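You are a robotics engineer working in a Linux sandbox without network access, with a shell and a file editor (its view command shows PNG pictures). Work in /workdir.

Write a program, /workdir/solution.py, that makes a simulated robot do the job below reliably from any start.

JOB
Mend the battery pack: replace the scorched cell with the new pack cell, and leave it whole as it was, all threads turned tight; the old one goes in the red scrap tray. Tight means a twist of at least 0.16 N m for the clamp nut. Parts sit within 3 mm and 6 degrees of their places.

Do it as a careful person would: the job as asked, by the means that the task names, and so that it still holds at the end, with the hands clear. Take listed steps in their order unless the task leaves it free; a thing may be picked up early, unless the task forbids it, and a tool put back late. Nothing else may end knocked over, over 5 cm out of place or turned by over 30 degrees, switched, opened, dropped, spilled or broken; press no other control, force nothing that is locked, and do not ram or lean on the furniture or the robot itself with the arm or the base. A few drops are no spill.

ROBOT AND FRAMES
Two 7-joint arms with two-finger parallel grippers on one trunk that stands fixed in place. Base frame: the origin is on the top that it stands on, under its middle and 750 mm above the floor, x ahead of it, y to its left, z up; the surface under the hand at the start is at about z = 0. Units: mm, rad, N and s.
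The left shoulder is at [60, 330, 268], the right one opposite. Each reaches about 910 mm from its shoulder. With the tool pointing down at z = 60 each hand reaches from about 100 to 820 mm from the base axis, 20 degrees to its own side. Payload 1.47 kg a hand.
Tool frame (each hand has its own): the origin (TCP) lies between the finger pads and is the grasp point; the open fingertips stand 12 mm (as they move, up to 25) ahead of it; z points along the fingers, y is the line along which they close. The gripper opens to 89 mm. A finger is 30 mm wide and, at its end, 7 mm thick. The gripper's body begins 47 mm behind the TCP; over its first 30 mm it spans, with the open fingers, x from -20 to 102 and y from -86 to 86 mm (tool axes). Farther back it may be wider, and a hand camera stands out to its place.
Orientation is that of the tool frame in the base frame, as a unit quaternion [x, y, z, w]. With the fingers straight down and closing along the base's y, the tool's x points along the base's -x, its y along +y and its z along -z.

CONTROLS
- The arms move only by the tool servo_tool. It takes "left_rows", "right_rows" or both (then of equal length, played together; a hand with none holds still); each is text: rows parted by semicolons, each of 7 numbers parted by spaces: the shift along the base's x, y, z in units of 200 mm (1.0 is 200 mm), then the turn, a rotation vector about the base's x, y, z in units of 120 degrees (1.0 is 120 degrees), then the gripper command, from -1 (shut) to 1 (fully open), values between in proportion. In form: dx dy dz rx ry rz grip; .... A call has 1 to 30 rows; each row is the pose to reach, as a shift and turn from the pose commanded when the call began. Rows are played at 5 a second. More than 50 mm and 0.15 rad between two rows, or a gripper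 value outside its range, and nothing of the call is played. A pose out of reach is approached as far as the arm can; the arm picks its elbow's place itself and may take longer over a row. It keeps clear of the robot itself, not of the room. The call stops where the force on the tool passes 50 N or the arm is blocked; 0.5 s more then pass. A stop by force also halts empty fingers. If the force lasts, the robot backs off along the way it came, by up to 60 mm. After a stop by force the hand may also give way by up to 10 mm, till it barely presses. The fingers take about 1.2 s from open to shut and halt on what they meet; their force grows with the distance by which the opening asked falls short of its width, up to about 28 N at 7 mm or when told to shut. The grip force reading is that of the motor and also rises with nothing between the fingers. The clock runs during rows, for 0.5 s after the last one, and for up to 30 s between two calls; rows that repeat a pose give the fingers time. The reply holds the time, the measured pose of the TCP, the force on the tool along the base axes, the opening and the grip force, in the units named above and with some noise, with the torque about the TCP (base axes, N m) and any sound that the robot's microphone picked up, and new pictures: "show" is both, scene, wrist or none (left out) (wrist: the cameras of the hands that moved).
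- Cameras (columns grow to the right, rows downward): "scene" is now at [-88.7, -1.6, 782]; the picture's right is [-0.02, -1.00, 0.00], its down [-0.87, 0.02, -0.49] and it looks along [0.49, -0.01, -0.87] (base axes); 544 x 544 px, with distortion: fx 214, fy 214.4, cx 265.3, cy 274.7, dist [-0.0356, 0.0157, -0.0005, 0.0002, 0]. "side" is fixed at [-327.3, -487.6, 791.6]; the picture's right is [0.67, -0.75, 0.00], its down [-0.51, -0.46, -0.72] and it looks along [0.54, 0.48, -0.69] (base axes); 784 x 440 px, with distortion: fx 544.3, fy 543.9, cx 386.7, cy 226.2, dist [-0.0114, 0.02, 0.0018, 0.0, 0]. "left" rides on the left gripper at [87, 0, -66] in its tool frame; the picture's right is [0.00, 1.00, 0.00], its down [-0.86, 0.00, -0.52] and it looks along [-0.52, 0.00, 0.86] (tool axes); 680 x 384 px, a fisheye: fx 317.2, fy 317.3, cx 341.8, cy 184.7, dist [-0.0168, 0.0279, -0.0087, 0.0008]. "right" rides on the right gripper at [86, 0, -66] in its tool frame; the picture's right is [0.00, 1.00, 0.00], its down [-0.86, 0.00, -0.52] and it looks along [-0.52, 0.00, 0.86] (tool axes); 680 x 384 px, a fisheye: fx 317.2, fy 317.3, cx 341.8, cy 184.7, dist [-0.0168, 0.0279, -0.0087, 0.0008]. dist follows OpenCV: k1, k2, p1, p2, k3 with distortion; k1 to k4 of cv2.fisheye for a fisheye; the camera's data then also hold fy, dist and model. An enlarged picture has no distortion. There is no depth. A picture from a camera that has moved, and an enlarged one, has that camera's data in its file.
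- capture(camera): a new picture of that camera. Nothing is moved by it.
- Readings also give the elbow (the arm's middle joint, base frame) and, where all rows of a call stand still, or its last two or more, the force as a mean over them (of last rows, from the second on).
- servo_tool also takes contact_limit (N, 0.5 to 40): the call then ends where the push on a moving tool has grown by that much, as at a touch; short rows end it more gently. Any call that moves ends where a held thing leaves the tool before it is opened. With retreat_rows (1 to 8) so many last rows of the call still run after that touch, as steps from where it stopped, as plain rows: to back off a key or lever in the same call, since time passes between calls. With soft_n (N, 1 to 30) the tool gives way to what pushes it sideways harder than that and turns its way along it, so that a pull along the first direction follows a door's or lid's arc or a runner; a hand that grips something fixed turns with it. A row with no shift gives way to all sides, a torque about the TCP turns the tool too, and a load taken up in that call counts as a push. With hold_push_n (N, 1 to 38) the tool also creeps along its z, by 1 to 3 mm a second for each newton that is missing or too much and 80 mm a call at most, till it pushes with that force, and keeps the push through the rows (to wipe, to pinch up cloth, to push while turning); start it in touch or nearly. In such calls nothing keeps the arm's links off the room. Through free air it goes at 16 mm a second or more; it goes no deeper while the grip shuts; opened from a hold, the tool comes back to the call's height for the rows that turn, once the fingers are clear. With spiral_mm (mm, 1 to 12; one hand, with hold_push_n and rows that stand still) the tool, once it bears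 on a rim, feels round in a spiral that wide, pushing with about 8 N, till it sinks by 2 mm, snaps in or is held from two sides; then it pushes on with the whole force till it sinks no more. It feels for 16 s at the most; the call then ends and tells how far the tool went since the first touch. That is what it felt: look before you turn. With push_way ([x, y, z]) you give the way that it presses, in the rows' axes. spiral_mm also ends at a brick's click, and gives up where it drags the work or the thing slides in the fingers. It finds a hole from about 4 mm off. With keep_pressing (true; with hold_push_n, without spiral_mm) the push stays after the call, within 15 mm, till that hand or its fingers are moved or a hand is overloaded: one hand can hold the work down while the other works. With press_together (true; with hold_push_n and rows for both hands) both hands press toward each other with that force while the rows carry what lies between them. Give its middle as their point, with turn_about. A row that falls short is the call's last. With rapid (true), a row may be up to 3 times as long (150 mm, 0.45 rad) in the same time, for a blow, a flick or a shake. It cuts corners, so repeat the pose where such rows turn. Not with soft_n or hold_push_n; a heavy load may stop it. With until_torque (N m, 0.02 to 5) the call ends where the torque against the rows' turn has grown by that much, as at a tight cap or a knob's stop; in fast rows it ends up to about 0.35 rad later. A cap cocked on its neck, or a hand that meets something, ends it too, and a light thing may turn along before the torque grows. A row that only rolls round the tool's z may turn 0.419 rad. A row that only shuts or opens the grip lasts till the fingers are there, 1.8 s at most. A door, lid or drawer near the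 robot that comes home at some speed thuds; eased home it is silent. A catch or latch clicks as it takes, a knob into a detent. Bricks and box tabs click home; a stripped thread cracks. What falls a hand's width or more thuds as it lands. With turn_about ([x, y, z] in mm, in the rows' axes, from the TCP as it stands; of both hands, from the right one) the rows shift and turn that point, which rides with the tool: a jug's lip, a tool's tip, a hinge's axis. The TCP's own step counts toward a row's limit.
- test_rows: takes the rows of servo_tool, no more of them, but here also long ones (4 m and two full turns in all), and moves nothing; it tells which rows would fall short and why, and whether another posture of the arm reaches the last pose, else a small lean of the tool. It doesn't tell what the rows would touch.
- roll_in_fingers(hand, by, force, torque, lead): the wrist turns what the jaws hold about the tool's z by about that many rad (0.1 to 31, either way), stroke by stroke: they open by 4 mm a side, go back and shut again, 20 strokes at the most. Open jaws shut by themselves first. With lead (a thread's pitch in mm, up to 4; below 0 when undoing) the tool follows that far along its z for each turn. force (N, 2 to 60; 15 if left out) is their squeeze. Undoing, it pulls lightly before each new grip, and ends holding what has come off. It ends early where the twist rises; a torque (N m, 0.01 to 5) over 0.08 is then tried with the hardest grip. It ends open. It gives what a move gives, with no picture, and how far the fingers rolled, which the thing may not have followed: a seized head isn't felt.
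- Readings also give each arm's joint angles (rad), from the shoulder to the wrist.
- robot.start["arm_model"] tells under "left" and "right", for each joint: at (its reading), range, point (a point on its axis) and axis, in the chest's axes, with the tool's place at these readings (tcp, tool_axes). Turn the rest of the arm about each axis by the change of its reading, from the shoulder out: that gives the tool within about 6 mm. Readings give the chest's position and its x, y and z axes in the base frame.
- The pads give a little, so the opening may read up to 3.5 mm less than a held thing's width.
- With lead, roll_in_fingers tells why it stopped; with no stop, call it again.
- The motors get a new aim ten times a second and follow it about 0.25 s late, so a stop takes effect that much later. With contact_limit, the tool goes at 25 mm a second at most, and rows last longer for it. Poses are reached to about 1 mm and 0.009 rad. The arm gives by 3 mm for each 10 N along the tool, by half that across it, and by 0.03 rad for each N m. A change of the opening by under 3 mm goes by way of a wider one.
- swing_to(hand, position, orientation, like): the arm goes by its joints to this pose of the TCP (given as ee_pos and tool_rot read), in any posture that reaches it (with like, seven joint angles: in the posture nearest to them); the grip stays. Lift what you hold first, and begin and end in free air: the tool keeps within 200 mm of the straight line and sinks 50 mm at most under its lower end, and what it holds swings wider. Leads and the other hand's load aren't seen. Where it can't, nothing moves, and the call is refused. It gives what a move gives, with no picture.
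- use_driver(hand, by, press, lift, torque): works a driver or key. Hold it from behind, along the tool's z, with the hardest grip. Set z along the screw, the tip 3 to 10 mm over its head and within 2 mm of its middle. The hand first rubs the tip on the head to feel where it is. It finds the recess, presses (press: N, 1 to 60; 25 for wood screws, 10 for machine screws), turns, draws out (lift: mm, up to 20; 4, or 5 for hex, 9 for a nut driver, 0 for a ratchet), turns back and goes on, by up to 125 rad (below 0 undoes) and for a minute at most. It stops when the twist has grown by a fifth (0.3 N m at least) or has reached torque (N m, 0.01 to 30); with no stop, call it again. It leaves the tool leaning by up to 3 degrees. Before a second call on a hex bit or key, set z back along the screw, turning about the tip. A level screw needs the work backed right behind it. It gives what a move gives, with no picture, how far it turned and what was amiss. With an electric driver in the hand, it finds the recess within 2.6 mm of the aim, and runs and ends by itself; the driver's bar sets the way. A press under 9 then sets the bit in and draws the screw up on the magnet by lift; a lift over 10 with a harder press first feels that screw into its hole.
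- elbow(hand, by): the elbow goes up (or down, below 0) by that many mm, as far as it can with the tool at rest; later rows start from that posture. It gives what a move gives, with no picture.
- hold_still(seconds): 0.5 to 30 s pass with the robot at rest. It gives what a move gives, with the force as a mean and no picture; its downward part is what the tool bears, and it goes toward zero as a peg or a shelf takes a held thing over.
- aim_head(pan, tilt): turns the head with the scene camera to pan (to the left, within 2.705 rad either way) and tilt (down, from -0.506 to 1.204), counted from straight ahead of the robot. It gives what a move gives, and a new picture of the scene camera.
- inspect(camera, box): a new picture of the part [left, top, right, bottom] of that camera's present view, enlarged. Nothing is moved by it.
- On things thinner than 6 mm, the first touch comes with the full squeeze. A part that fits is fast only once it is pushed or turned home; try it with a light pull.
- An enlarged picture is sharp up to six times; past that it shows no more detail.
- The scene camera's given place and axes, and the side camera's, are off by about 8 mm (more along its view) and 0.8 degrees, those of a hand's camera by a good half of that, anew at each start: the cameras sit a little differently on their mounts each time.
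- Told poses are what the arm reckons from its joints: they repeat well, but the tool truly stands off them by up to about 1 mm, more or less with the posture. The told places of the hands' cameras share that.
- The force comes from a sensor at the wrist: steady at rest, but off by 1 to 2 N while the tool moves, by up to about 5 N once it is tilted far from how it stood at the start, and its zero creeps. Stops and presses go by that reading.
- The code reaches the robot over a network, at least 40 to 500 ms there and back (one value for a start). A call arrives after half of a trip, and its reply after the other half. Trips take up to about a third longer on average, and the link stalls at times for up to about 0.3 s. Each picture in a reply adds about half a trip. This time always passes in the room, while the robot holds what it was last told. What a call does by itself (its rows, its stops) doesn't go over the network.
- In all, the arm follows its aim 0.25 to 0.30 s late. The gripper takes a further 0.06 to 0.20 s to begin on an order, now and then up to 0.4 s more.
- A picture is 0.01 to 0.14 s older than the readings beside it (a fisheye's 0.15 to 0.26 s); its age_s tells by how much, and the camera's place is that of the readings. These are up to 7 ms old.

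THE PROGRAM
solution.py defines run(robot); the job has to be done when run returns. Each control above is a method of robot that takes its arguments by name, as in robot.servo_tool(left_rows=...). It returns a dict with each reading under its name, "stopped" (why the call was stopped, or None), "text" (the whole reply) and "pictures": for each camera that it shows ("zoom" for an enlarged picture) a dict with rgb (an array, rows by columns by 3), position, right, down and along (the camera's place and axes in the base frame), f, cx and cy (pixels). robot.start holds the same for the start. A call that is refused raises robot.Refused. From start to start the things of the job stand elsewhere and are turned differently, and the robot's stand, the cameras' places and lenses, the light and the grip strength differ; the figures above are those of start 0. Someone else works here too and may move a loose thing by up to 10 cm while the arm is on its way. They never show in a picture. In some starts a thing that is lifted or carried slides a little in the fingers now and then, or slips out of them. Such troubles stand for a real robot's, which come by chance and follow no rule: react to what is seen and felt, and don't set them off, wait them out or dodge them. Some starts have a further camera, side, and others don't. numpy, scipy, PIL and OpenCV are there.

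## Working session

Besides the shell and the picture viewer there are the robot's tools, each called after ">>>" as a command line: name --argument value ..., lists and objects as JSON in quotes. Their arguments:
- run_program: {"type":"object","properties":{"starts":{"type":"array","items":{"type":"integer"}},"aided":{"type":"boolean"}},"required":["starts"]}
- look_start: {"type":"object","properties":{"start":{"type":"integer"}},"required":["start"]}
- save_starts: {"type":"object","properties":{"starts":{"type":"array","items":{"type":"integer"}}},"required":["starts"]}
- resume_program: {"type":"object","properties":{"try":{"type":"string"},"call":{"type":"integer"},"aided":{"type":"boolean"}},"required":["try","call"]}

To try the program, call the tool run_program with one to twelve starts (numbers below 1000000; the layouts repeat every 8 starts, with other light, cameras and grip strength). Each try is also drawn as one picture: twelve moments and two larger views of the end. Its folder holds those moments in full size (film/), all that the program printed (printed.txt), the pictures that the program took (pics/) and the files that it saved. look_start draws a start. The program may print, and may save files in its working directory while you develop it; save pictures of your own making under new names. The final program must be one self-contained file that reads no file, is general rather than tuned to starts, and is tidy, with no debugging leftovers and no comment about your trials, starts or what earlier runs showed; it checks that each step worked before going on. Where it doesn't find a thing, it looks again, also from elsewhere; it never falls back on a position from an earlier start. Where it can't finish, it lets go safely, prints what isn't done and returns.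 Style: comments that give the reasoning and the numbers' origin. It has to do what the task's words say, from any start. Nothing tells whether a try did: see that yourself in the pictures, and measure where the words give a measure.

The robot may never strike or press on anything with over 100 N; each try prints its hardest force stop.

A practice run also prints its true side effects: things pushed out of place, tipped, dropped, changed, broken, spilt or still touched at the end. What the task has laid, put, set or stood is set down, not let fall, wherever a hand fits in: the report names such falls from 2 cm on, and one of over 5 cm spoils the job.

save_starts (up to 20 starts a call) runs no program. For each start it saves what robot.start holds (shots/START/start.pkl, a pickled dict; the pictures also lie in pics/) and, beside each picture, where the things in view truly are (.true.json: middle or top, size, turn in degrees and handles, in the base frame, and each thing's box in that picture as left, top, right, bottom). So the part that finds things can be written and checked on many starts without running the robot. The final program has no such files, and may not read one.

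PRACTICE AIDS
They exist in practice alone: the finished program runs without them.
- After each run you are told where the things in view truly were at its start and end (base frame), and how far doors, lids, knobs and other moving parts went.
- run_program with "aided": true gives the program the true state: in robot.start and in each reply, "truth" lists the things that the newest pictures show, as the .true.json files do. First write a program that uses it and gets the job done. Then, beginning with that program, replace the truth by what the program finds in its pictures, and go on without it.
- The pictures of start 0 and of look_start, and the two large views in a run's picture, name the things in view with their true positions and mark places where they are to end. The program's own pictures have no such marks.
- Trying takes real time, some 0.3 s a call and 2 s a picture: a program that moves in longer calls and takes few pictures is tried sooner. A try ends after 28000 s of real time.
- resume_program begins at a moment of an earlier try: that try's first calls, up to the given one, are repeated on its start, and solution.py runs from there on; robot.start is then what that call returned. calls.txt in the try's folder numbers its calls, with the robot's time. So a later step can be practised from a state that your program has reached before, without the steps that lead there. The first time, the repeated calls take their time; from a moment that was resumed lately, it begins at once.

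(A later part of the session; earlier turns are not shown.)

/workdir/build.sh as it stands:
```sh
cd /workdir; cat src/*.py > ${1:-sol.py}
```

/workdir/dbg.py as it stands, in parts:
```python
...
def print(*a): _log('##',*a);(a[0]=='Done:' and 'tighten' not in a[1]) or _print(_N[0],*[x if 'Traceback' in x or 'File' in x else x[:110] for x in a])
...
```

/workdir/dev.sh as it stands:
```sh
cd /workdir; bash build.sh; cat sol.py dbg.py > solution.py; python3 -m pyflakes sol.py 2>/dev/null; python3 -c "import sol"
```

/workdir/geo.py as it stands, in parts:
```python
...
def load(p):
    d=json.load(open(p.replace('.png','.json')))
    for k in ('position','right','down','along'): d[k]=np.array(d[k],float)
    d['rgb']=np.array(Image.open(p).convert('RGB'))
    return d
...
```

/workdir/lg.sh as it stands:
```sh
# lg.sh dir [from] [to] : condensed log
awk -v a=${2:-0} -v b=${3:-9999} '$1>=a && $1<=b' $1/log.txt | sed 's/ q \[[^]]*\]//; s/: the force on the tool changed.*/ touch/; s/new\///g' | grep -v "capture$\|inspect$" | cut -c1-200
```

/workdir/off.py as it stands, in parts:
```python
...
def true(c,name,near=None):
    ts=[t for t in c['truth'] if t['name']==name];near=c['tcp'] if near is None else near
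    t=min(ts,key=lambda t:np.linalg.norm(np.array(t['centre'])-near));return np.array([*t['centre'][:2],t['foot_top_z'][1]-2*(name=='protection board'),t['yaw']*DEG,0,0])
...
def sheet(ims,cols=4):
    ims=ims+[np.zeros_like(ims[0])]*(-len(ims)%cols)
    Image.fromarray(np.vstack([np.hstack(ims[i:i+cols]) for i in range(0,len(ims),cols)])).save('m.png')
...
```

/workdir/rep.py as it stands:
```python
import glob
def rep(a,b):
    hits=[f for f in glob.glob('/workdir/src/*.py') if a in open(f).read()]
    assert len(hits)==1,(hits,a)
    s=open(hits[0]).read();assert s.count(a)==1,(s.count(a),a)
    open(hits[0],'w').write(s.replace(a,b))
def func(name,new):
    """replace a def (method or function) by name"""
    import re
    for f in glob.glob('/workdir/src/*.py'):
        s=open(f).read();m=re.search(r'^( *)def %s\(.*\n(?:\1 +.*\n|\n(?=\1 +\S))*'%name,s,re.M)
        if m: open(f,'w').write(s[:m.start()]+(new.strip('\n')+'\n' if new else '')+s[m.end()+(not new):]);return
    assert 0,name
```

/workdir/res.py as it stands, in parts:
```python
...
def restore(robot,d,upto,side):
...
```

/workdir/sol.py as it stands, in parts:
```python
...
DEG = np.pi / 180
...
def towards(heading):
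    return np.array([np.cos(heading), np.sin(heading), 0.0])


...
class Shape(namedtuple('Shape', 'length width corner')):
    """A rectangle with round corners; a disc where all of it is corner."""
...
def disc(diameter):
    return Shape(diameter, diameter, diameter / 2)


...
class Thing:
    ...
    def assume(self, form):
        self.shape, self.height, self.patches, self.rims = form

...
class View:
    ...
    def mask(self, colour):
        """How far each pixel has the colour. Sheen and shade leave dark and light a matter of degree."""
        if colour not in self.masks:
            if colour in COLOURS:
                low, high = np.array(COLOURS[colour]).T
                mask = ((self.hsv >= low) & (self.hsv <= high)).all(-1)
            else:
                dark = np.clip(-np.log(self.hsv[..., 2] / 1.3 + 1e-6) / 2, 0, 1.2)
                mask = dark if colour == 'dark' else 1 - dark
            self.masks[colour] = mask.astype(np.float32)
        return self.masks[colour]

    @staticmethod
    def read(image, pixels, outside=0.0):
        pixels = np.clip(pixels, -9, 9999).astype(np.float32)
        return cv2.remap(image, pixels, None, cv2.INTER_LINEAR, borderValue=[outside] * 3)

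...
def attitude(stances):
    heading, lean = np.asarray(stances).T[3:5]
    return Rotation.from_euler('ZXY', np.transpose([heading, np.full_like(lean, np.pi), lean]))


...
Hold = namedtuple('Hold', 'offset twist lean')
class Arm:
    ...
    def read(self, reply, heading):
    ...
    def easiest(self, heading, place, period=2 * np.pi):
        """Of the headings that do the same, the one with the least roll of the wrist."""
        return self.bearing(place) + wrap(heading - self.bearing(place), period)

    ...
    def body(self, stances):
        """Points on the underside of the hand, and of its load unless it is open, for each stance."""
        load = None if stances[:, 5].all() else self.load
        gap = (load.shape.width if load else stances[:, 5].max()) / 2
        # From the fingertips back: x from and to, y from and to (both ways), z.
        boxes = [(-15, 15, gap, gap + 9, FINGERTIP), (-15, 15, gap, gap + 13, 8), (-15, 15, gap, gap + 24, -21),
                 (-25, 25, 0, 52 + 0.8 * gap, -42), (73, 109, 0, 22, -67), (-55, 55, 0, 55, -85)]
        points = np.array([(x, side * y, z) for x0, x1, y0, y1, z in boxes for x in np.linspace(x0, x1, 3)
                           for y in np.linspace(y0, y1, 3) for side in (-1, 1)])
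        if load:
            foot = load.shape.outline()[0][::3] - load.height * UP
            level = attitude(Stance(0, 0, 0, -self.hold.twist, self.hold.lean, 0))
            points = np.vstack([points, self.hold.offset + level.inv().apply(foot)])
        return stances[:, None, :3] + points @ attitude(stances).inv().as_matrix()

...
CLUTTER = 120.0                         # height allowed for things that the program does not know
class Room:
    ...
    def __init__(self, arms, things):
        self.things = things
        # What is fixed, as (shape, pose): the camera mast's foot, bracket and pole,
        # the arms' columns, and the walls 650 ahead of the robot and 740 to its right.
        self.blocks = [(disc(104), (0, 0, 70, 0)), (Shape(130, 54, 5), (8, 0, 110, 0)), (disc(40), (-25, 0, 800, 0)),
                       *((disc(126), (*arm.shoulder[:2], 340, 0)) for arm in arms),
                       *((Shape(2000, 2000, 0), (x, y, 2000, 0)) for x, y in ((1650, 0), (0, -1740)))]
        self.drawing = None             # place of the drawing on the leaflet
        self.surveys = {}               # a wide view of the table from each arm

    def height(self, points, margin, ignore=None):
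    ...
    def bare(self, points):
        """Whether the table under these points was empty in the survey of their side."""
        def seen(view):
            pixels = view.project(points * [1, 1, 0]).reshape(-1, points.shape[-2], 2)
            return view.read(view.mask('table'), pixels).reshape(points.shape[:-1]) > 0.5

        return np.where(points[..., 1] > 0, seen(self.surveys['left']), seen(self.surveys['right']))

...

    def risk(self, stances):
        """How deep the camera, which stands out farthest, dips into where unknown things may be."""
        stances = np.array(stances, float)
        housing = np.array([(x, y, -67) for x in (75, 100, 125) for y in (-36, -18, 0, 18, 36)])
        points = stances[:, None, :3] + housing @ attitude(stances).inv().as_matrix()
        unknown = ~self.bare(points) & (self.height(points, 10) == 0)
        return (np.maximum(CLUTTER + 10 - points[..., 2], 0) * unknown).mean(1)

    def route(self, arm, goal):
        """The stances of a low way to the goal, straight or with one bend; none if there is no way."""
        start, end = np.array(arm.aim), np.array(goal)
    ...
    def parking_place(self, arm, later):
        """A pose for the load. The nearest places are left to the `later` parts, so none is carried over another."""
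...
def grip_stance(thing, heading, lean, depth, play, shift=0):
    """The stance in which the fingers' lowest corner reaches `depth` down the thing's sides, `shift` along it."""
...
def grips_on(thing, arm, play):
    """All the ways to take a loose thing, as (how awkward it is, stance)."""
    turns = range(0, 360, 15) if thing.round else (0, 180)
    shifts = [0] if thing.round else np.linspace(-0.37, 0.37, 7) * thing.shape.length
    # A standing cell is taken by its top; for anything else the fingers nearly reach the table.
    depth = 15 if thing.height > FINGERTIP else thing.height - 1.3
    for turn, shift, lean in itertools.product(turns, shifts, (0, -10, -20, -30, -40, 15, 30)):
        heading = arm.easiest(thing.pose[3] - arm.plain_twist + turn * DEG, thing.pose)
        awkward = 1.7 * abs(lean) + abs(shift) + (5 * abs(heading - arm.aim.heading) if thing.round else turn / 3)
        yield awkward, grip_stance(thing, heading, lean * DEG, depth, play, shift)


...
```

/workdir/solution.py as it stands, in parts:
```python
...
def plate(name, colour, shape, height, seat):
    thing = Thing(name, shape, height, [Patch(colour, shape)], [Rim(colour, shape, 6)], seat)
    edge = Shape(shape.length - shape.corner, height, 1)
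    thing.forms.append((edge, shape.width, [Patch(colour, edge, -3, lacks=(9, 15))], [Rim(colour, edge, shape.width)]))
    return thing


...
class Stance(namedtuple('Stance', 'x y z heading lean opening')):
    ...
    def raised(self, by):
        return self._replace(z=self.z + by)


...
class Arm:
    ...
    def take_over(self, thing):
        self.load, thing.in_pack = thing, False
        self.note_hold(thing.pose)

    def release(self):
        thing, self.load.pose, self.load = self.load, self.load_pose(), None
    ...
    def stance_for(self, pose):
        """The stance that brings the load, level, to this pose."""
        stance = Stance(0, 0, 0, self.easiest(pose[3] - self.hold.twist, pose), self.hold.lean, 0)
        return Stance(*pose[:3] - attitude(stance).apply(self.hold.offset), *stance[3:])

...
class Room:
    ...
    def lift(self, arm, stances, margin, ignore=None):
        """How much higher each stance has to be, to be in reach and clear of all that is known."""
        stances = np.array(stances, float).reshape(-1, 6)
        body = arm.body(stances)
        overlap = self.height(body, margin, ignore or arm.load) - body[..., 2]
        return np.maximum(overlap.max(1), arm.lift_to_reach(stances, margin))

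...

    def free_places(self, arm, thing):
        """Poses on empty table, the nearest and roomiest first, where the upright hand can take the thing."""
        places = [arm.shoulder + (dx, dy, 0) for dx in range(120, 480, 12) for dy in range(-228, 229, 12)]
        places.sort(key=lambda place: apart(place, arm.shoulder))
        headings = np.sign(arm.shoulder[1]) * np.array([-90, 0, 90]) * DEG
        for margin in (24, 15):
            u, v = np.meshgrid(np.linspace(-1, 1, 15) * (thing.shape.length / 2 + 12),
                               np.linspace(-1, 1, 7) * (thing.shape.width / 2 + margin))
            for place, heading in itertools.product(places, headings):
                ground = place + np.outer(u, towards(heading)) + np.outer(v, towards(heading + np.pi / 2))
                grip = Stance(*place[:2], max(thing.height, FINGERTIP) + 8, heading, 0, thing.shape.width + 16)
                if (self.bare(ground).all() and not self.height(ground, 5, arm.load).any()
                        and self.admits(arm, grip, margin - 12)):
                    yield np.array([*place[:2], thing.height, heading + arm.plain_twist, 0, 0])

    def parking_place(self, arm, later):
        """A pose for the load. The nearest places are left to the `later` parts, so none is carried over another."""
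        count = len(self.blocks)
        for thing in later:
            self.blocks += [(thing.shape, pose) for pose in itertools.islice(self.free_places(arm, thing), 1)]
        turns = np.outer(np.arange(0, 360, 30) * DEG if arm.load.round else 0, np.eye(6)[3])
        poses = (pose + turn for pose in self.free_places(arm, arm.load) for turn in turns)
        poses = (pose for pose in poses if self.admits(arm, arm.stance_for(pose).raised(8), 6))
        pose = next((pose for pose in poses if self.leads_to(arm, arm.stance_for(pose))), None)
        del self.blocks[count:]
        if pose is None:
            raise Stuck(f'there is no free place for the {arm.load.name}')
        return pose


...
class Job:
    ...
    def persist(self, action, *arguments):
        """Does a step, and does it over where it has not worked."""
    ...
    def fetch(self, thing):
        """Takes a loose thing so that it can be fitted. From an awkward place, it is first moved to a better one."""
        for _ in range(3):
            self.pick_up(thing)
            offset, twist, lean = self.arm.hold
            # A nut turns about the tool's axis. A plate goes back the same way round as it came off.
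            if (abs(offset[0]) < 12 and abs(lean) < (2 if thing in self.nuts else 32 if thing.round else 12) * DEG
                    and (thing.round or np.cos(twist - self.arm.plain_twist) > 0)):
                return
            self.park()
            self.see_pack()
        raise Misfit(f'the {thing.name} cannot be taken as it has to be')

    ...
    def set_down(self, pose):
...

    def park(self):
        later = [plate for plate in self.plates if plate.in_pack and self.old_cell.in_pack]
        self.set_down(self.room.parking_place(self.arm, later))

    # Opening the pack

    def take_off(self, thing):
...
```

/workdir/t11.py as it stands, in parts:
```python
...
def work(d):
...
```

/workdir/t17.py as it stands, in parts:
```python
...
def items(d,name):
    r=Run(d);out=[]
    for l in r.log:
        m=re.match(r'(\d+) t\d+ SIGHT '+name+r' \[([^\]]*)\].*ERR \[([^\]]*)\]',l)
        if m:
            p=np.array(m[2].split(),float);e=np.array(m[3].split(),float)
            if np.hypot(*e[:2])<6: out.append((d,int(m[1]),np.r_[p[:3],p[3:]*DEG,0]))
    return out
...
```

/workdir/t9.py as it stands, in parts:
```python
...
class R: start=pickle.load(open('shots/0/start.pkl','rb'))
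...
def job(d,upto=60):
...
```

View /workdir/m.png

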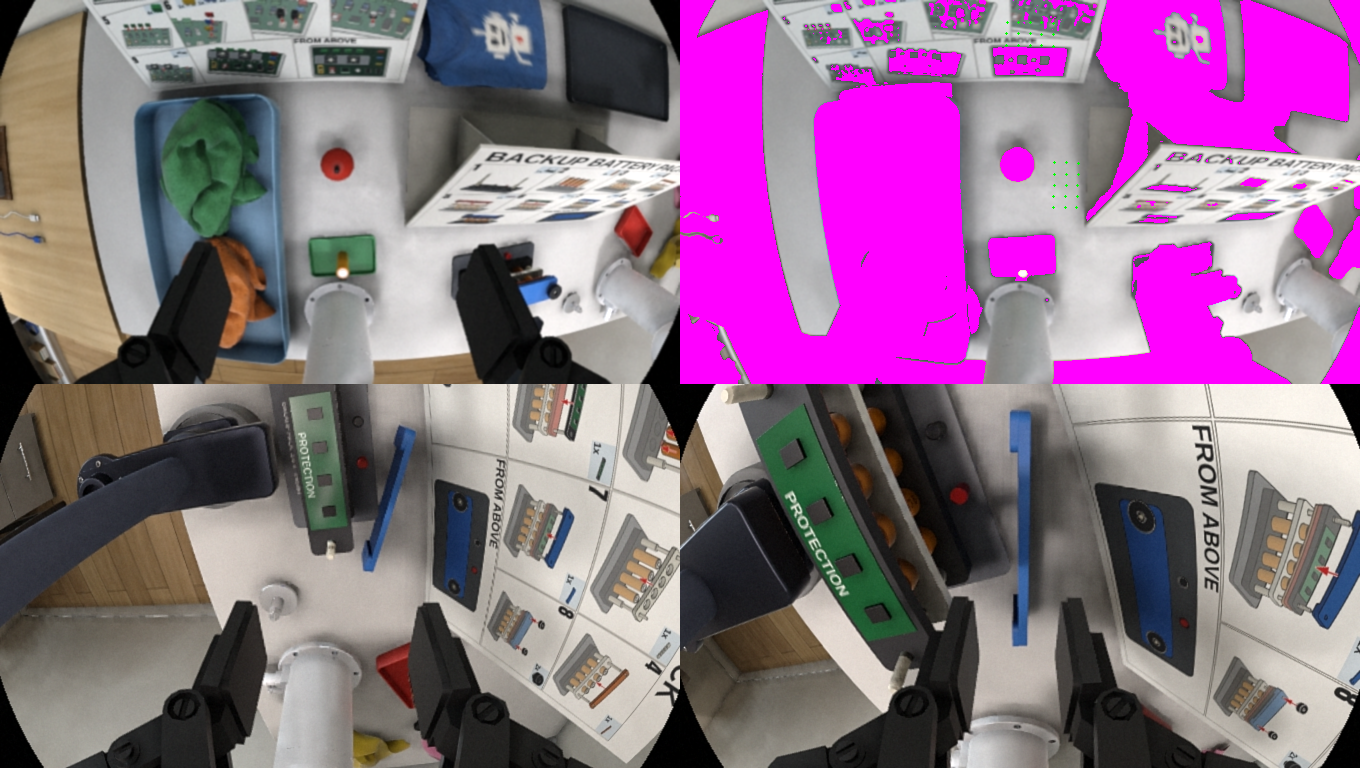

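```bash
cd /workdir; python3 - <<'EOF'
import glob,re
n=0
for f in sorted(glob.glob('runs/*/log.txt')):
    L=open(f).read().split('\n')
    for i,l in enumerate(L):
        if 'slipped out' in l and not any('INJECT' in x for x in L[max(0,i-4):i]):
            p=L[i-1];nxt=[x for x in L[i:i+40] if 'SIGHT' in x and '[' in x][:1]
            print(f.split('/')[1],l.split('the ')[1].split(' slipped')[0],'|',p.split()[2][-32:],re.search(r'\[.*?\]',p).group(0),'->',nxt and re.search(r'\[.*?\]',nxt[0]).group(0),nxt and nxt[0][-9:])
EOF
python3 - <<'EOF'
import json
d=json.load(open('/workdir/shots/1/pics/000_left.true.json'))
for t in (d if isinstance(d,list) else d.get('things',d)):
    if any(k in t['name'] for k in ('lid','pad','board','bus','tray','blower')): print({k:v for k,v in t.items() if k!='box'})
EOF
diff src_bak38/e_job.py src_bak39/e_job.py | grep '^<' | head -70; grep -n -A14 "def make_new_cell" src_bak38/a_parts.py; grep -n -A8 "def lying\|def cell(" src_bak38/a_parts.py
```

```text
019_start27 scorched cell | scrap/set_down/travel [ 204.7 -345.3 122.5] -> [ 291.5 -362.9 65. 0. 0. ] 0 tilt 90
023_start30 right nut | back_off [127.6 -29.4 196.3] -> [132.3 20.4 107. 114.2 0. ] .2 tilt 0
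023_start36 bus bar | take_off/park/set_down/travel [ 486.8 -654. 60.2] -> [ 487.1 -653.9 6. -0.9 0. ] .1 tilt 0
023_start36 new cell | install/pick_up/take [221.4 301.4 116.2] -> [ 220. 300.7 69. -180. 0. ] .0 tilt 0
023_start37 pressure pad | take_off/park/set_down/travel [ 510. -533.8 61. ] -> [ 521. -544.4 8. -92.5 0. ] .5 tilt 0
029_start48 bus bar | take_off/take/lift_load/lift_out [125.3 40.2 156.5] -> [125.8 41.5 64. 97.2 0. ] .2 tilt 0
029_start50 protection board | /pick_up/take/lift_load/lift_out [ 438.9 -534.3 61.2] -> [ 440.6 -535.8 8. -90.2 0. ] .2 tilt 0
029_start51 protection board | take_off/take/lift_load/lift_out [107.2 -11. 155.8] -> [107.8 -11.8 97. 91.1 0. ] .1 tilt 0
029_start52 protection board | install/insert/bring_over/travel [ 288.5 -310.1 156.3] -> [ 338.2 -390.3 8. -62.5 0. ] 5 tilt 12
029_start53 protection board | /pick_up/take/lift_load/lift_out [ 438.9 -533.3 60.8] -> [ 438.9 -533. 8. -89.9 0. ] .1 tilt 0
039_start59 bus bar | ff/park/set_down/_travel2/travel [ 312.4 -329.4 89.5] -> [ 336.4 -334.3 6. 267.4 -0. ] 4 tilt 90
041_start63 new cell | back_off/park/set_down [347.5 377.9 103.8] -> [] []
041_start65 protection board | take_off/park/set_down/travel [ 170.7 -103.8 154.8] -> [149.5 -64.1 13.1 24.1 -0.8] .95 0.94 
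041_start67 lid | install/insert/bring_over/travel [117.5 -40.1 181. ] -> [159.2 -63.3 44.1 71.9 -0.3] .58 0.50 
041_start68 scorched cell | scrap/take/lift_load/lift_out [133.7 34.7 139.5] -> [134.8 45.4 64. 81.6 0. ] .80 0.70 
{'name': 'copper bus bar', 'centre': [131.0, 45.0, 78.0], 'size': [146.0, 18.0, 6.0], 'yaw': -83.0, 'tilt': 0, 'foot_top_z': [75.0, 81.0]}
{'name': 'pressure pad', 'centre': [131.0, 45.0, 85.0], 'size': [146.0, 26.0, 8.0], 'yaw': -83.0, 'tilt': 0, 'foot_top_z': [81.0, 89.0]}
{'name': 'protection board', 'centre': [131.0, 45.0, 94.0], 'size': [146.0, 34.0, 11.0], 'yaw': -83.0, 'tilt': 0, 'foot_top_z': [89.0, 100.0]}
{'name': 'pack lid', 'centre': [131.0, 45.0, 102.0], 'size': [150.0, 40.0, 10.0], 'yaw': -83.0, 'tilt': 0, 'foot_top_z': [97.0, 107.0]}
{'name': 'red scrap tray', 'top': [189.0, -347.0, 4.0], 'size': [122.0, 68.0], 'yaw': -124.0}
{'name': 'dust blower', 'centre': [328.0, 335.0, 56.0], 'size': [47.0, 47.0, 112.0], 'yaw': -85.0, 'tilt': 0, 'foot_top_z': [0.0, 112.0]}
<     twist, best_lean = arm.best_hold(thing)
<         heading = arm.easiest(thing.pose[3] - twist + turn * DEG, thing.pose)
<         awkward = 5 * abs(heading - arm.aim.heading) if thing.round else turn / 3 + abs(shift)
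<         yield awkward + 1.7 * abs(lean - best_lean / DEG), grip_stance(thing, heading, lean * DEG, depth, play, shift)
<         ways_round = np.outer((0, np.pi) if thing.toppled else 0, np.eye(6)[3])
<             guesses = [guess + way for guess in guesses for way in ways_round]
<                 guesses = [blot + way + [*(close.origin - blot[:3]) * nearer, 0, pitch, 0]
<                            for way in ways_round for nearer in (0.03, 0.08) for pitch in (-0.2, 0, 0.2)]
<                 if last is not None and np.cos(pose[3] - last[3]) < 0 and not thing.toppled:
<         """As `sight`, but a loose cell that is not seen standing is looked for lying."""
<         if thing.in_pack or not isinstance(thing, Cell):
<             return self.sight(thing, *where)
<         for form in (thing.standing, thing.lying):
<         """Whether what shows there is something else: a print on the leaflet, the robot, a part of like colour."""
<         copper = thing is self.new_cell and height == self.plates[0].height
<         return copper or (height > pose[2] - 3 and height != self.tray.height)
<         if isinstance(thing, Cell) and apart(thing.pose, self.seat_of(thing)) < 10:
<         for _ in range(4):
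<             straight = abs(lean) < (2 if thing in self.nuts else 32 if thing.round else 12) * DEG
<             if thing.toppled:
<                 self.turn_upright(thing)
<             elif straight and abs(offset[0]) < 12 and (thing.round or np.cos(twist - self.arm.plain_twist) > 0):
< 
<     def turn_upright(self, cell):
<         """Has a cell that was taken lying set down standing or, failing that, lying so that it can be next time.
< 
<         With the cap on the camera's side, leaning over the other way stands it up.
<         """
<         arm = self.arm
<         (offset, twist, lean), pose = arm.hold, arm.load_pose()
<         near_end = turn_of(pose).apply([np.sign(np.cos(twist)) * (cell.shape.length / 2 + 1), 0, -cell.height / 2])
<         capped = arm.look().share('orange', pose[:3] + near_end, 1.5) < 0.5
<         if capped and lean < -15 * DEG:
<             arm.hold = Hold(offset + arm.turn.inv().apply(near_end), 0.0, lean + np.pi / 2)
<             cell.assume(cell.standing)
<         else:
<             arm.hold = Hold(offset, wrap(twist, np.pi) + (0 if capped else np.pi), lean)
170:def make_new_cell():
171-    patches = [Patch('orange', CELL_CAP, -1, (0, 2), (-99, -1)),
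172-               Patch('orange', disc(18), -58, (-99, -2), (3, 9))]
173-    rims = [Rim('pale', CELL_CAP, z=-1.3), Rim('orange', disc(18), 63, z=-1.3)]
174-    cell = Cell('new cell', 'orange', patches, rims)
175-    cell.in_pack = False
176-    return cell
177-
178-
179-def make_scorched_cell():
180-    """Its black skin mirrors what is round it, but its pole is always tarnished."""
181-    pole = disc(8)
182-    patches = [Patch('orange', pole, 0, (-99, -0.5), (1, 4)), Patch('pale', pole, -1, (1, 4), (-99, -0.5))]
183-    rims = [Rim('orange', pole, 1), Rim('pale', disc(17.2), z=-1.3)]
184-    return Cell('scorched cell', 'dark', patches, rims)
```

```bash
cd /workdir; cp -r src src_bak41; cat > e.py <<'EOF'
from rep import *
rep("(0, -10, -20, -30, -40, 15, 30)","(0, -10, -20, -30, -35, -40, 15, 30)")
func('risk','''
    def risk(self, stances):
        """How deep the gripper's body and the camera dip into where unknown things may be."""
        stances = np.array(stances, float)
        housing = np.array([(x, y, -67) for x in (75, 100, 125) for y in range(-36, 37, 18)]
                           + [(x, y, -47) for x in (-20, 20) for y in range(-60, 61, 20)])
        points = stances[:, None, :3] + housing @ attitude(stances).inv().as_matrix()
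        unknown = ~self.bare(points) & (self.height(points, 10) == 0)
        return (np.maximum(CLUTTER + 10 - points[..., 2], 0) * unknown).mean(1)
''')
rep('''            self.masks[colour] = mask.astype(np.float32)
''','''            self.masks[colour] = mask.astype(np.float32)
            if colour == 'table':
                # Small pale patches, as between the drawings on a leaflet, are not table.
                brush = cv2.getStructuringElement(cv2.MORPH_ELLIPSE, (21, 21))
                self.masks[colour] = cv2.morphologyEx(self.masks[colour], cv2.MORPH_OPEN, brush)
''')
rep("(73, 109, 0, 22, -67), (-55, 55, 0, 55, -85)]","(73, 109, 0, 22, -67),\n                 *((-55, 55, 0, 55, z) for z in (-85, -190, -290))]")
EOF
python3 e.py; bash dev.sh
cat > t22.py <<'EOF'
from t9 import *
ims=[]
for d in sorted(glob.glob('runs/041_*')+glob.glob('runs/029_*')):
    r,j=job(d);a=j.arm=j.arms[1];out=[];t0=time.time()
    try:
      for t in j.nuts+j.plates[::-1]:
        a.load=t;t.in_pack=False;a.hold=Hold(np.array([0,0,26.-t.height]),0,0);t.pose=j.room.parking_place(a,[p for p in j.plates if p.in_pack]);out.append('%s %d,%d,%d'%(t.name[-3:],*t.pose[:2],t.pose[3]/DEG))
    except Stuck: out.append('NONE')
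    print(d[-2:],' | '.join(out),'%.0fs'%(time.time()-t0))
    if d[-2:] in('63','65','68'):
      for s in('left','right'):
        v=j.room.surveys[s];im=(np.clip(v.rgb/1.3,0,1)*255).astype(np.uint8);m=v.mask('table')>0.5;im[~m]=im[~m]//2+(120,0,120);ims.append(im)
sheet(ims,2)
print([ (x['range']) for x in R.start['arm_model']['left']['joints']] if 'joints' in R.start['arm_model']['left'] else R.start['arm_model']['left'])
EOF
python3 t22.py; grep -l "tilt 180" runs/*/log.txt
```

```text
48 nut 240,-498,90 | nut 300,-474,90 | lid 504,-534,-90 | ard 432,-546,-90 | pad 360,-330,90 | bar 300,-366,90 7s
49 nut 228,-510,90 | nut 288,-474,90 | lid 504,-534,-90 | ard 432,-546,-90 | pad 360,-330,90 | bar 300,-366,90 7s
50 nut 228,-510,90 | nut 288,-486,90 | lid 504,-534,-90 | ard 432,-546,-90 | pad 360,-330,90 | bar 300,-378,90 6s
51 nut 384,-438,90 | nut 504,-474,-90 | lid 432,-546,-90 | ard 372,-330,-90 | pad 312,-330,-90 | bar 264,-462,0 5s
52 nut 240,-498,90 | nut 300,-474,90 | lid 504,-534,-90 | ard 432,-546,-90 | pad 360,-330,90 | bar 300,-366,90 8s
53 nut 228,-510,90 | nut 276,-498,90 | NONE 6s
54 nut 228,-510,90 | nut 288,-474,90 | lid 516,-534,-90 | ard 444,-534,-90 | pad 360,-330,90 | bar 300,-366,90 7s
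55 nut 240,-498,90 | nut 300,-474,90 | lid 504,-534,-90 | ard 432,-546,-90 | pad 372,-330,90 | bar 312,-366,90 7s
62 nut 228,-510,90 | nut 288,-474,90 | lid 504,-534,-90 | ard 432,-546,-90 | pad 360,-330,90 | bar 300,-366,90 7s
63 nut 240,-498,90 | nut 300,-474,90 | lid 504,-546,-90 | ard 432,-546,-90 | pad 372,-330,90 | bar 312,-366,90 6s
64 nut 228,-510,90 | nut 288,-474,90 | lid 516,-534,-90 | ard 444,-534,-90 | pad 360,-330,90 | bar 300,-366,90 6s
65 nut 228,-510,90 | nut 288,-474,90 | lid 516,-534,-90 | ard 444,-534,-90 | pad 360,-330,90 | bar 300,-366,90 7s
66 nut 384,-438,90 | nut 504,-474,-90 | lid 432,-546,-90 | ard 372,-330,90 | pad 312,-330,90 | bar 264,-462,0 6s
67 nut 384,-438,90 | nut 504,-474,-90 | lid 432,-546,-90 | ard 372,-330,-90 | pad 312,-330,-90 | bar 264,-462,0 6s
68 nut 228,-510,90 | nut 288,-474,90 | lid 504,-534,-90 | ard 432,-546,-90 | pad 360,-330,90 | bar 300,-366,90 8s
69 nut 228,-510,90 | nut 288,-258,-90 | lid 504,-534,-90 | ard 432,-546,-90 | pad 348,-330,90 | bar 276,-450,0 7s
{'at': [0.63495, -0.4578, -0.29723, 2.26387, -0.13404, 1.32139, -2.74139], 'range': [[-3.05433, 3.05433], [-2.02458, 2.05949], [-3.05433, 3.05433], [-0.05236, 3.15905], [-3.05433, 3.05433], [-1.65806, 3.10669], [-3.05433, 3.05433]], 'point': [[60.0, 330.0, 0.0], [60.0, 330.0, 0.0], [-44.2, 406.8, 262.9], [1.1, 392.5, 285.1], [328.3, 265.3, 274.5], [328.3, 265.3, 274.5], [398.2, 235.8, 177.4]], 'axis': [[0.0, 0.0, -1.0], [0.5931, 0.8051, 0.0], [0.3558, -0.2621, -0.8971], [0.3556, 0.9256, -0.1294], [-0.8922, 0.3774, 0.2481], [0.3896, 0.921, 0.0001], [0.0011, -0.0005, 1.0]], 'slides': [False, False, False, False, False, False, False], 'tcp': [398.0, 235.8, 27.6], 'tool_axes': [[-1.0, -0.0001, 0.0011], [-0.0001, 1.0, 0.0005], [-0.0011, 0.0005, -1.0]]}
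runs/030_start56/log.txt
runs/030_start59/log.txt
runs/040_start59/log.txt
```

View /workdir/m.png

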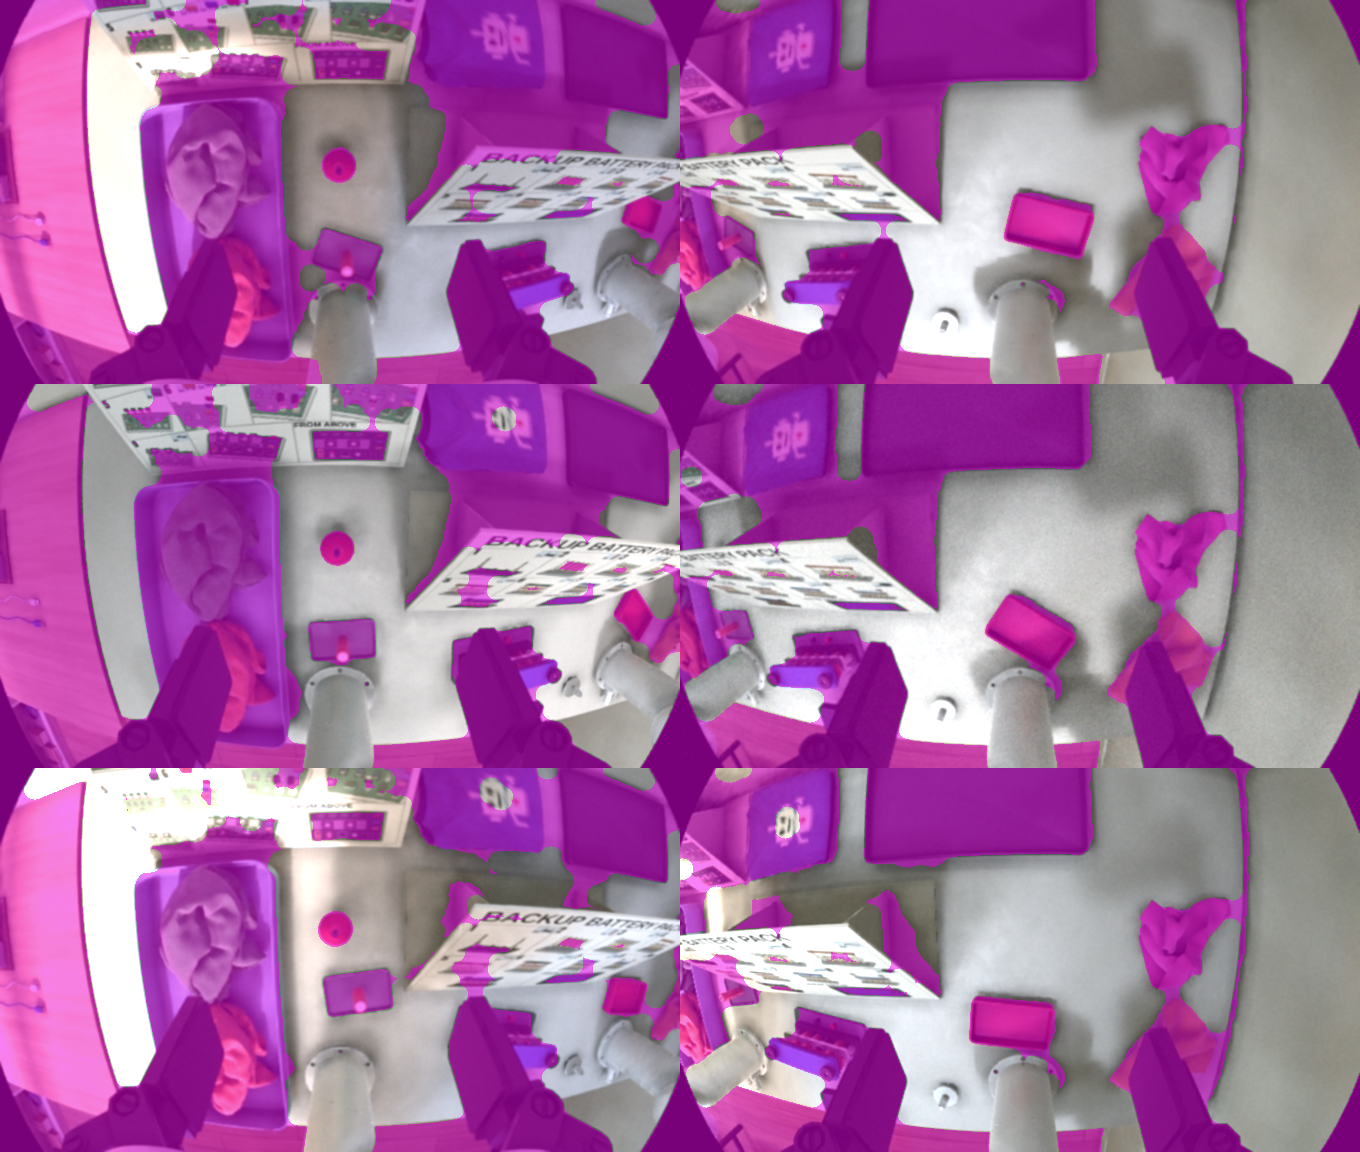

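```bash
cd /workdir; cat > e.py <<'EOF'
from rep import *
rep('''            if colour == 'table':
                # Small pale patches, as between the drawings on a leaflet, are not table.
                brush = cv2.getStructuringElement(cv2.MORPH_ELLIPSE, (21, 21))
                self.masks[colour] = cv2.morphologyEx(self.masks[colour], cv2.MORPH_OPEN, brush)
''','')
rep('''        # the arms' columns, and the walls 650 ahead of the robot and 740 to its right.
''','''        # the arms' columns, the walls 650 ahead of the robot and 740 to its right,
        # and the table's far left corner, which belongs to other work.
''')
rep('''for x, y in ((1650, 0), (0, -1740)))]
''','''for x, y in ((1650, 0), (0, -1740))),
                       (Shape(200, 600, 0), (560, 530, 265, 0))]
''')
EOF
python3 e.py; bash dev.sh; sed -i "s/('63','65','68')/('53','69')/; /^print(\[/d; s/for s in('left','right')/for s in('right',)/" t22.py; python3 t22.py | grep "^5[123]\|^69\|NONE"
grep -h "tilt 180" runs/030_start5[69]/log.txt | head -4 | cut -c1-150
```

```text
51 nut 384,-438,90 | nut 504,-474,-90 | lid 432,-546,-90 | ard 372,-330,-90 | pad 312,-330,-90 | bar 264,-462,0 6s
52 nut 240,-498,90 | nut 300,-474,90 | lid 504,-534,-90 | ard 432,-546,-90 | pad 360,-330,90 | bar 300,-366,90 10s
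53 nut 228,-510,90 | nut 276,-498,90 | NONE 7s
69 nut 228,-510,90 | nut 288,-258,-90 | lid 504,-534,-90 | ard 432,-546,-90 | pad 348,-330,90 | bar 276,-450,0 7s
82 t182 SIGHT left nut [ 295.2 -495.4 15. 0. 0. ] 0.92 0.92 0.92 ERR [-0.8 2.6 0. ] 0.0 tilt 180
85 t185 SIGHT left nut [ 296.4 -494.7 15. 0. 0. ] 0.92 0.92 0.92 0.88 ERR [0.4 3.3 0. ] 0.0 tilt 180
88 t187 SIGHT left nut [ 296.5 -494.9 15. 0. 0. ] 0.83 0.83 0.83 0.88 ERR [0.5 3.1 0. ] 0.0 tilt 180
92 t189 SIGHT left nut [ 296.5 -493.7 15. 0. 0. ] 0.92 0.96 0.92 0.92 ERR [0.5 4.3 0. ] 0.0 tilt 180
```

View /workdir/m.png

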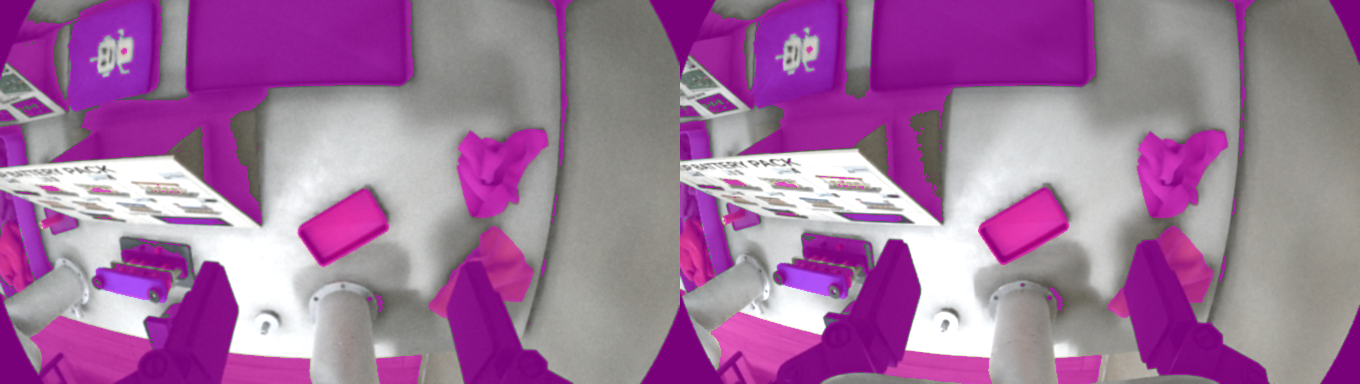

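```bash
cd /workdir; cat > e.py <<'EOF'
from rep import *
func('admits','''
    def admits(self, arm, stance, margin, risk):
        return self.risk([stance])[0] <= risk and self.lift(arm, stance, margin) <= 0
''')
rep("def free_places(self, arm, thing):","def free_places(self, arm, thing, risk=0):")
rep("self.admits(arm, grip, margin - 12)","self.admits(arm, grip, margin - 12, risk)")
rep('''        poses = (pose + turn for pose in self.free_places(arm, arm.load) for turn in turns)
        poses = (pose for pose in poses if self.admits(arm, arm.stance_for(pose).raised(8), 6))
''','''        # When the table is full, a corner of the hand may have to reach over something unknown.
        poses = (pose + turn for risk in (0, 4, 12) for pose in self.free_places(arm, arm.load, risk) for turn in turns
                 if self.admits(arm, arm.stance_for(pose + turn).raised(8), 6, risk))
''')
rep('''            # A nut turns about the tool's axis. A plate goes back the same way round as it came off.
            if (abs(offset[0]) < 12 and abs(lean) < (2 if thing in self.nuts else 32 if thing.round else 12) * DEG
                    and (thing.round or np.cos(twist - self.arm.plain_twist) > 0)):
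                return
''','''            # A nut turns about the tool's axis. A plate goes back the same way round as it came off.
            square = abs(offset[0]) < 12 and abs(lean) < (2 if thing.round else 12) * DEG
            if thing is self.new_cell or (square and (thing.round or np.cos(twist - self.arm.plain_twist) > 0)):
                return
''')
rep('''        self.load, thing.in_pack = thing, False
''','''        self.load, thing.in_pack = thing, False
        if thing.round:
            thing.pose[3] = self.aim.heading
''')
func('park','''
    def park(self):
        """The new cell goes back to where it stood, anything else to a free place."""
        load, later = self.arm.load, [plate for plate in self.plates if plate.in_pack and self.old_cell.in_pack]
        self.set_down(load.pose if load is self.new_cell else self.room.parking_place(self.arm, later))
''')
EOF
python3 e.py; bash dev.sh; python3 t22.py | grep "^5[3]\|NONE"
cat > x9.py <<'EOF'
def _run(robot):
    d,n=('041_start63',251) if robot.start['time']<550 else ('041_start65',280)
    j=restore(robot,d,n,0);c=j.new_cell;c.station=-13;j.old_cell.in_pack=False
    try: j.persist(j.install,c)
    except Stuck as e: print(str(e))
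EOF
cat res.py x9.py >> solution.py; bash lg.sh runs/041_start65 272 281 | cut -c1-120
```

```text
53 nut 228,-510,90 | nut 276,-498,90 | lid 396,-330,-90 | ard 492,-534,-90 | pad 432,-546,-90 | bar 336,-330,90 9s
272 t601 install/fetch/pick_up/locate/lookouts/use/travel l [129.6 46.4 155.4] f [-0.1 0.5 0.9] tq -0.01 w 54.0 g 0.0  
274 t601 SIGHT spacer [130. 47.1 64. 96. 0. ] 0.72 0.72 0.72 0.70 
274 t601 ROUTE [131. 46. 263. -84. 0.] [150. 186. 263. -54. 0.] [168. 326. 263. -24. 0.]
275 t606 install/fetch/pick_up/locate/lookouts/travel l [167.9 325.8 263.3] f [-0.2 0.6 0.7] tq 0.0 w 38.0 g 0.1  
277 t606 SIGHT new cell [169.1 325.7 69. 0. 0. ] 0.75 0.75 0.69 0.71 
278 t606 install/fetch/pick_up/plan_grip/leads_to/reaches test_rows left hand would fall short: row 5 (row 5: the arm wo
279 t606 install/fetch/pick_up/plan_grip/leads_to/reaches test_rows left hand would fall short: row 5 (row 5: the arm wo
280 t606 install/fetch/pick_up/plan_grip/leads_to/reaches test_rows left hand would fall short: row 5 (row 5: the arm wo
281 t606 install/fetch/pick_up/plan_grip/leads_to/reaches test_rows left hand would fall short: row 5 (row 5: the arm wo
```

>>> resume_program --try "041_start63" --call 251 --aided true

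```text
start 63: the program ran to its end; ended at 560 s after 37 calls; force stops 0; side effects: none; picture: runs/042_start63/film.png
truly, at the start (base frame, mm): battery pack base middle [125.0, 14.0, 59.0], turned -82.0 degrees; pack cell middle [120.0, 52.0, 42.0], turned -82.0 degrees; pack cell middle [123.0, 27.0, 42.0], turned -82.0 degrees; pack cell middle [170.0, 324.0, 37.0], turned -109.0 degrees; pack cell middle [130.0, -25.0, 42.0], turned -82.0 degrees; cell spacer middle [125.0, 14.0, 60.0], turned -82.0 degrees; copper bus bar middle [125.0, 14.0, 78.0], turned -82.0 degrees; pressure pad middle [125.0, 14.0, 85.0], turned -82.0 degrees; protection board middle [125.0, 14.0, 94.0], turned -82.0 degrees; pack lid middle [125.0, 14.0, 102.0], turned -82.0 degrees; clamp nut middle [117.0, 77.0, 114.0], turned -82.0 degrees; clamp nut middle [133.0, -50.0, 114.0], turned -82.0 degrees; scorched cell middle [127.0, 1.0, 42.0], turned -82.0 degrees; red scrap tray top [223.0, -371.0, 4.0], turned -105.0 degrees; leaflet middle [318.0, 15.0, 133.0], turned -90.0 degrees; folded t-shirt middle [540.0, 98.0, 31.0], turned 1.0 degrees
truly, at the end (base frame, mm): battery pack base middle [125.0, 13.0, 59.0], turned -82.0 degrees; pack cell middle [120.0, 52.0, 43.0], turned -82.0 degrees; pack cell middle [123.0, 26.0, 43.0], turned -82.0 degrees; pack cell middle [127.0, 1.0, 43.0], turned 180.0 degrees; pack cell middle [130.0, -25.0, 43.0], turned -82.0 degrees; cell spacer middle [125.0, 14.0, 60.0], turned -82.0 degrees; copper bus bar middle [312.0, -365.0, 3.0], turned -90.0 degrees; pressure pad middle [372.0, -329.0, 4.0], turned -90.0 degrees; protection board middle [433.0, -534.0, 6.0], turned 90.0 degrees; pack lid middle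 [508.0, -546.0, 5.0], turned 90.0 degrees; clamp nut middle [228.0, -511.0, 8.0], turned 91.0 degrees; clamp nut middle [289.0, -474.0, 8.0], turned 91.0 degrees; scorched cell middle [222.0, -372.0, 37.0], turned 166.0 degrees; red scrap tray top [223.0, -371.0, 4.0], turned -105.0 degrees; leaflet middle [318.0, 15.0, 133.0], turned -90.0 degrees; output flange middle [28.0, -185.0, 25.0], turned -102.0 degrees
```

```bash
cd /workdir; bash lg.sh runs/042_start63 | grep -v "fall short" | cut -c1-170 | tail -24
```

```text
15 t517 install/fetch/pick_up/take/reach_down/settle l [176.4 322.4 108.3] f [-0.36 -0.27 -0.19] tq -0.05 w 32.0 g 0.0  
16 t519 install/fetch/pick_up/take/reach_down/feel l [175.5 323.4 83.4] f [ 0. -0.4 0.2] tq -0.03 w 32.0 g 0.1  
17 t521 install/fetch/pick_up/take/grasp/set_opening l [175.6 323.4 83.5] f [-0.18 -0.32 0.2 ] tq -0.04 w 18.4 g 28.2  
18 t522 install/fetch/pick_up/take/lift_load/lift_out l [175.6 323.1 85.2] f [-0.4 0.08 -0.46] tq -0.01 w 18.4 g 27.8  
19 t524 install/fetch/pick_up/take/lift_load/lift_out l [175.5 323.2 88.1] f [-0.39 -0.04 -0.23] tq -0.02 w 18.4 g 27.3  
20 t526 install/fetch/pick_up/take/lift_load/lift_out l [175.6 323.6 118.4] f [-0.74 -0.01 -0.22] tq -0.04 w 18.4 g 27.5  
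20 t526 ROUTE [176. 323. 208. -15. -30.] [152. 159. 208. -49. -30.] [128. -4. 214. -82. -30.]
21 t529 install/insert/bring_over/travel l [127.4 -4.2 213.4] f [ 0.11 -0.45 -0.47] tq -0.02 w 18.4 g 27.4  
23 t529 HOLD new cell [ 1.52 0.63 15. ] [ 0. -30.] 0.48 0.52 0.06 0.10 0.21 ERR [-0.09 0.81 0.64] 0.0 tilt 1
23 t529 PRIOR new cell ERR [ 0.22 0.62 -0.11] 0.0 tilt 1
24 t531 install/insert/bring_over/settle l [127.4 -4. 202.7] f [-0.21 -0.39 -0.66] tq -0.02 w 18.4 g 28.0  
25 t532 install/insert/bring_over/settle l [128.3 -3.9 202.8] f [ 0. -0.06 -0.53] tq -0.03 w 18.4 g 28.1  
26 t539 install/insert/feel l [128. -3.9 143.3] f [-0.1 -0.6 -0.7] tq -0.02 w 18.4 g 27.8  
27 t545 install/insert/feel l [128.5 -4.1 92.9] f [-0.1 0.2 0.6] tq -0.01 w 18.4 g 28.2 stopped in row 28 (left hand) touch
28 t546 install/insert/release/set_opening l [128.5 -4.1 92.9] f [0.1 0. 0.2] tq 0.0 w 25.9 g 0.0  
29 t548 install/insert l [128.6 -4.3 122.8] f [-0.3 -0.1 -0.5] tq -0.04 w 25.9 g 0.0  
30 t550 install/insert/touch/travel l [126.7 2.1 118.6] f [-0.27 -0.27 0.16] tq -0.01 w 25.9 g 0.0  
31 t551 install/insert/touch/set_opening l [126.7 2.1 118.6] f [-0.36 -0.31 0.12] tq -0.01 w 0.0 g 21.8  
32 t553 install/insert/touch/settle l [126.7 2.3 112.9] f [-0.2 -0.4 0. ] tq -0.01 w 0.0 g 22.5  
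33 t557 install/insert/touch/feel l [126.9 1.8 99. ] f [-0.4 0.2 0.7] tq -0.01 w 0.0 g 21.9 stopped in row 18 (left hand) touch
34 t558 install/insert/touch l [126.4 1.7 117.7] f [-0.2 -0.9 -0.4] tq -0.01 w 0.0 g 22.2  
34 t558 TOUCH new cell 74.0
35 t559 install/see_pack/locate/lookouts/travel l [124.4 15.5 154.1] f [-0.39 0.12 0.26] tq -0.01 w 53.6 g 0.1  
37 t559 SIGHT spacer [124.76 14.78 64. 97.86 0. ] 0.80 0.80 0.80 0.78 ERR [-0.24 0.78 0. ] -0.1 tilt 0
```

```bash
cd /workdir; cat > t23.py <<'EOF'
from t9 import *
rng=np.random.default_rng(0);res={}
for s,gt in ((62,-88),(63,-109),(64,-66),(65,-86),(66,-57),(67,-112)):
    r,j=job(f'runs/041_start{s}',250);c=j.new_cell;p0=c.pose.copy();c.assume((Shape(63.5,18,1),18,[],[]))
    for t in j.nuts+j.plates: t.pose=None
    j.room.blocks+=[(disc(50),(328,335,55,0)),(disc(14),(328,335,112,0)),(Shape(400,260,20),(230,560,90,0))]
    u,v=towards(gt*DEG),towards(gt*DEG+np.pi/2)
    j.room.blocks+=[(Shape(130,4,0),(*(p0[:3]+k*36*v)[:2],26,gt*DEG)) for k in(-1,1)]+[(Shape(4,76,0),(*(p0[:3]+k*63*u)[:2],26,gt*DEG)) for k in(-1,1)]
    for zone in ('tray','pack','way'):
      for i in range(25):
        while 1:
            h=rng.uniform(-np.pi,np.pi);z=18
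            if zone=='tray': p=p0[:3]+rng.uniform(-28,28)*u+rng.uniform(-22,22)*v;z=22
            elif zone=='pack': p=j.spacer.pose[:3]+[rng.uniform(-70,90),rng.uniform(-170,170),0]
            else: p=np.array([rng.uniform(60,300),rng.uniform(120,280),0])
            if not j.room.height(p+np.outer(np.linspace(-26,26,11),towards(h)),8,c).any(): break
        c.pose=np.array([*p[:2],z,h,0,0]);ok={}
        for name,opts in (('direct',[(0,-l,sh) for l in(45,55) for sh in(22,)]+[(180,l,sh) for l in (45,55,65) for sh in(22,)]),('hand',[(0,l,sh) for l in(-30,-20,-10,0,15,30,45,60) for sh in(-8,-18)]),('any',[(t,l,sh) for t in(0,180) for l in(-30,-20,-10,0,15,30,45,60) for sh in(-18,0,18)])):
            ok[name]=any((j.room.lift(a,[grip_stance(c,a.easiest(h+t*DEG,c.pose),l*DEG,16.7,7,sh) for t,l,sh in opts],2,c)<1).any() for a in j.arms)
        res.setdefault(zone,[]).append([ok['direct'],ok['hand'],ok['direct'] or ok['hand'],ok['any']])
for z in res: print(z,np.mean(res[z],0))
EOF
python3 t23.py
```

```text
tray [0.01 0.14 0.15 0.46]
pack [0.18 0.72 0.77 0.86]
way [0.12 0.71 0.74 0.87]
```

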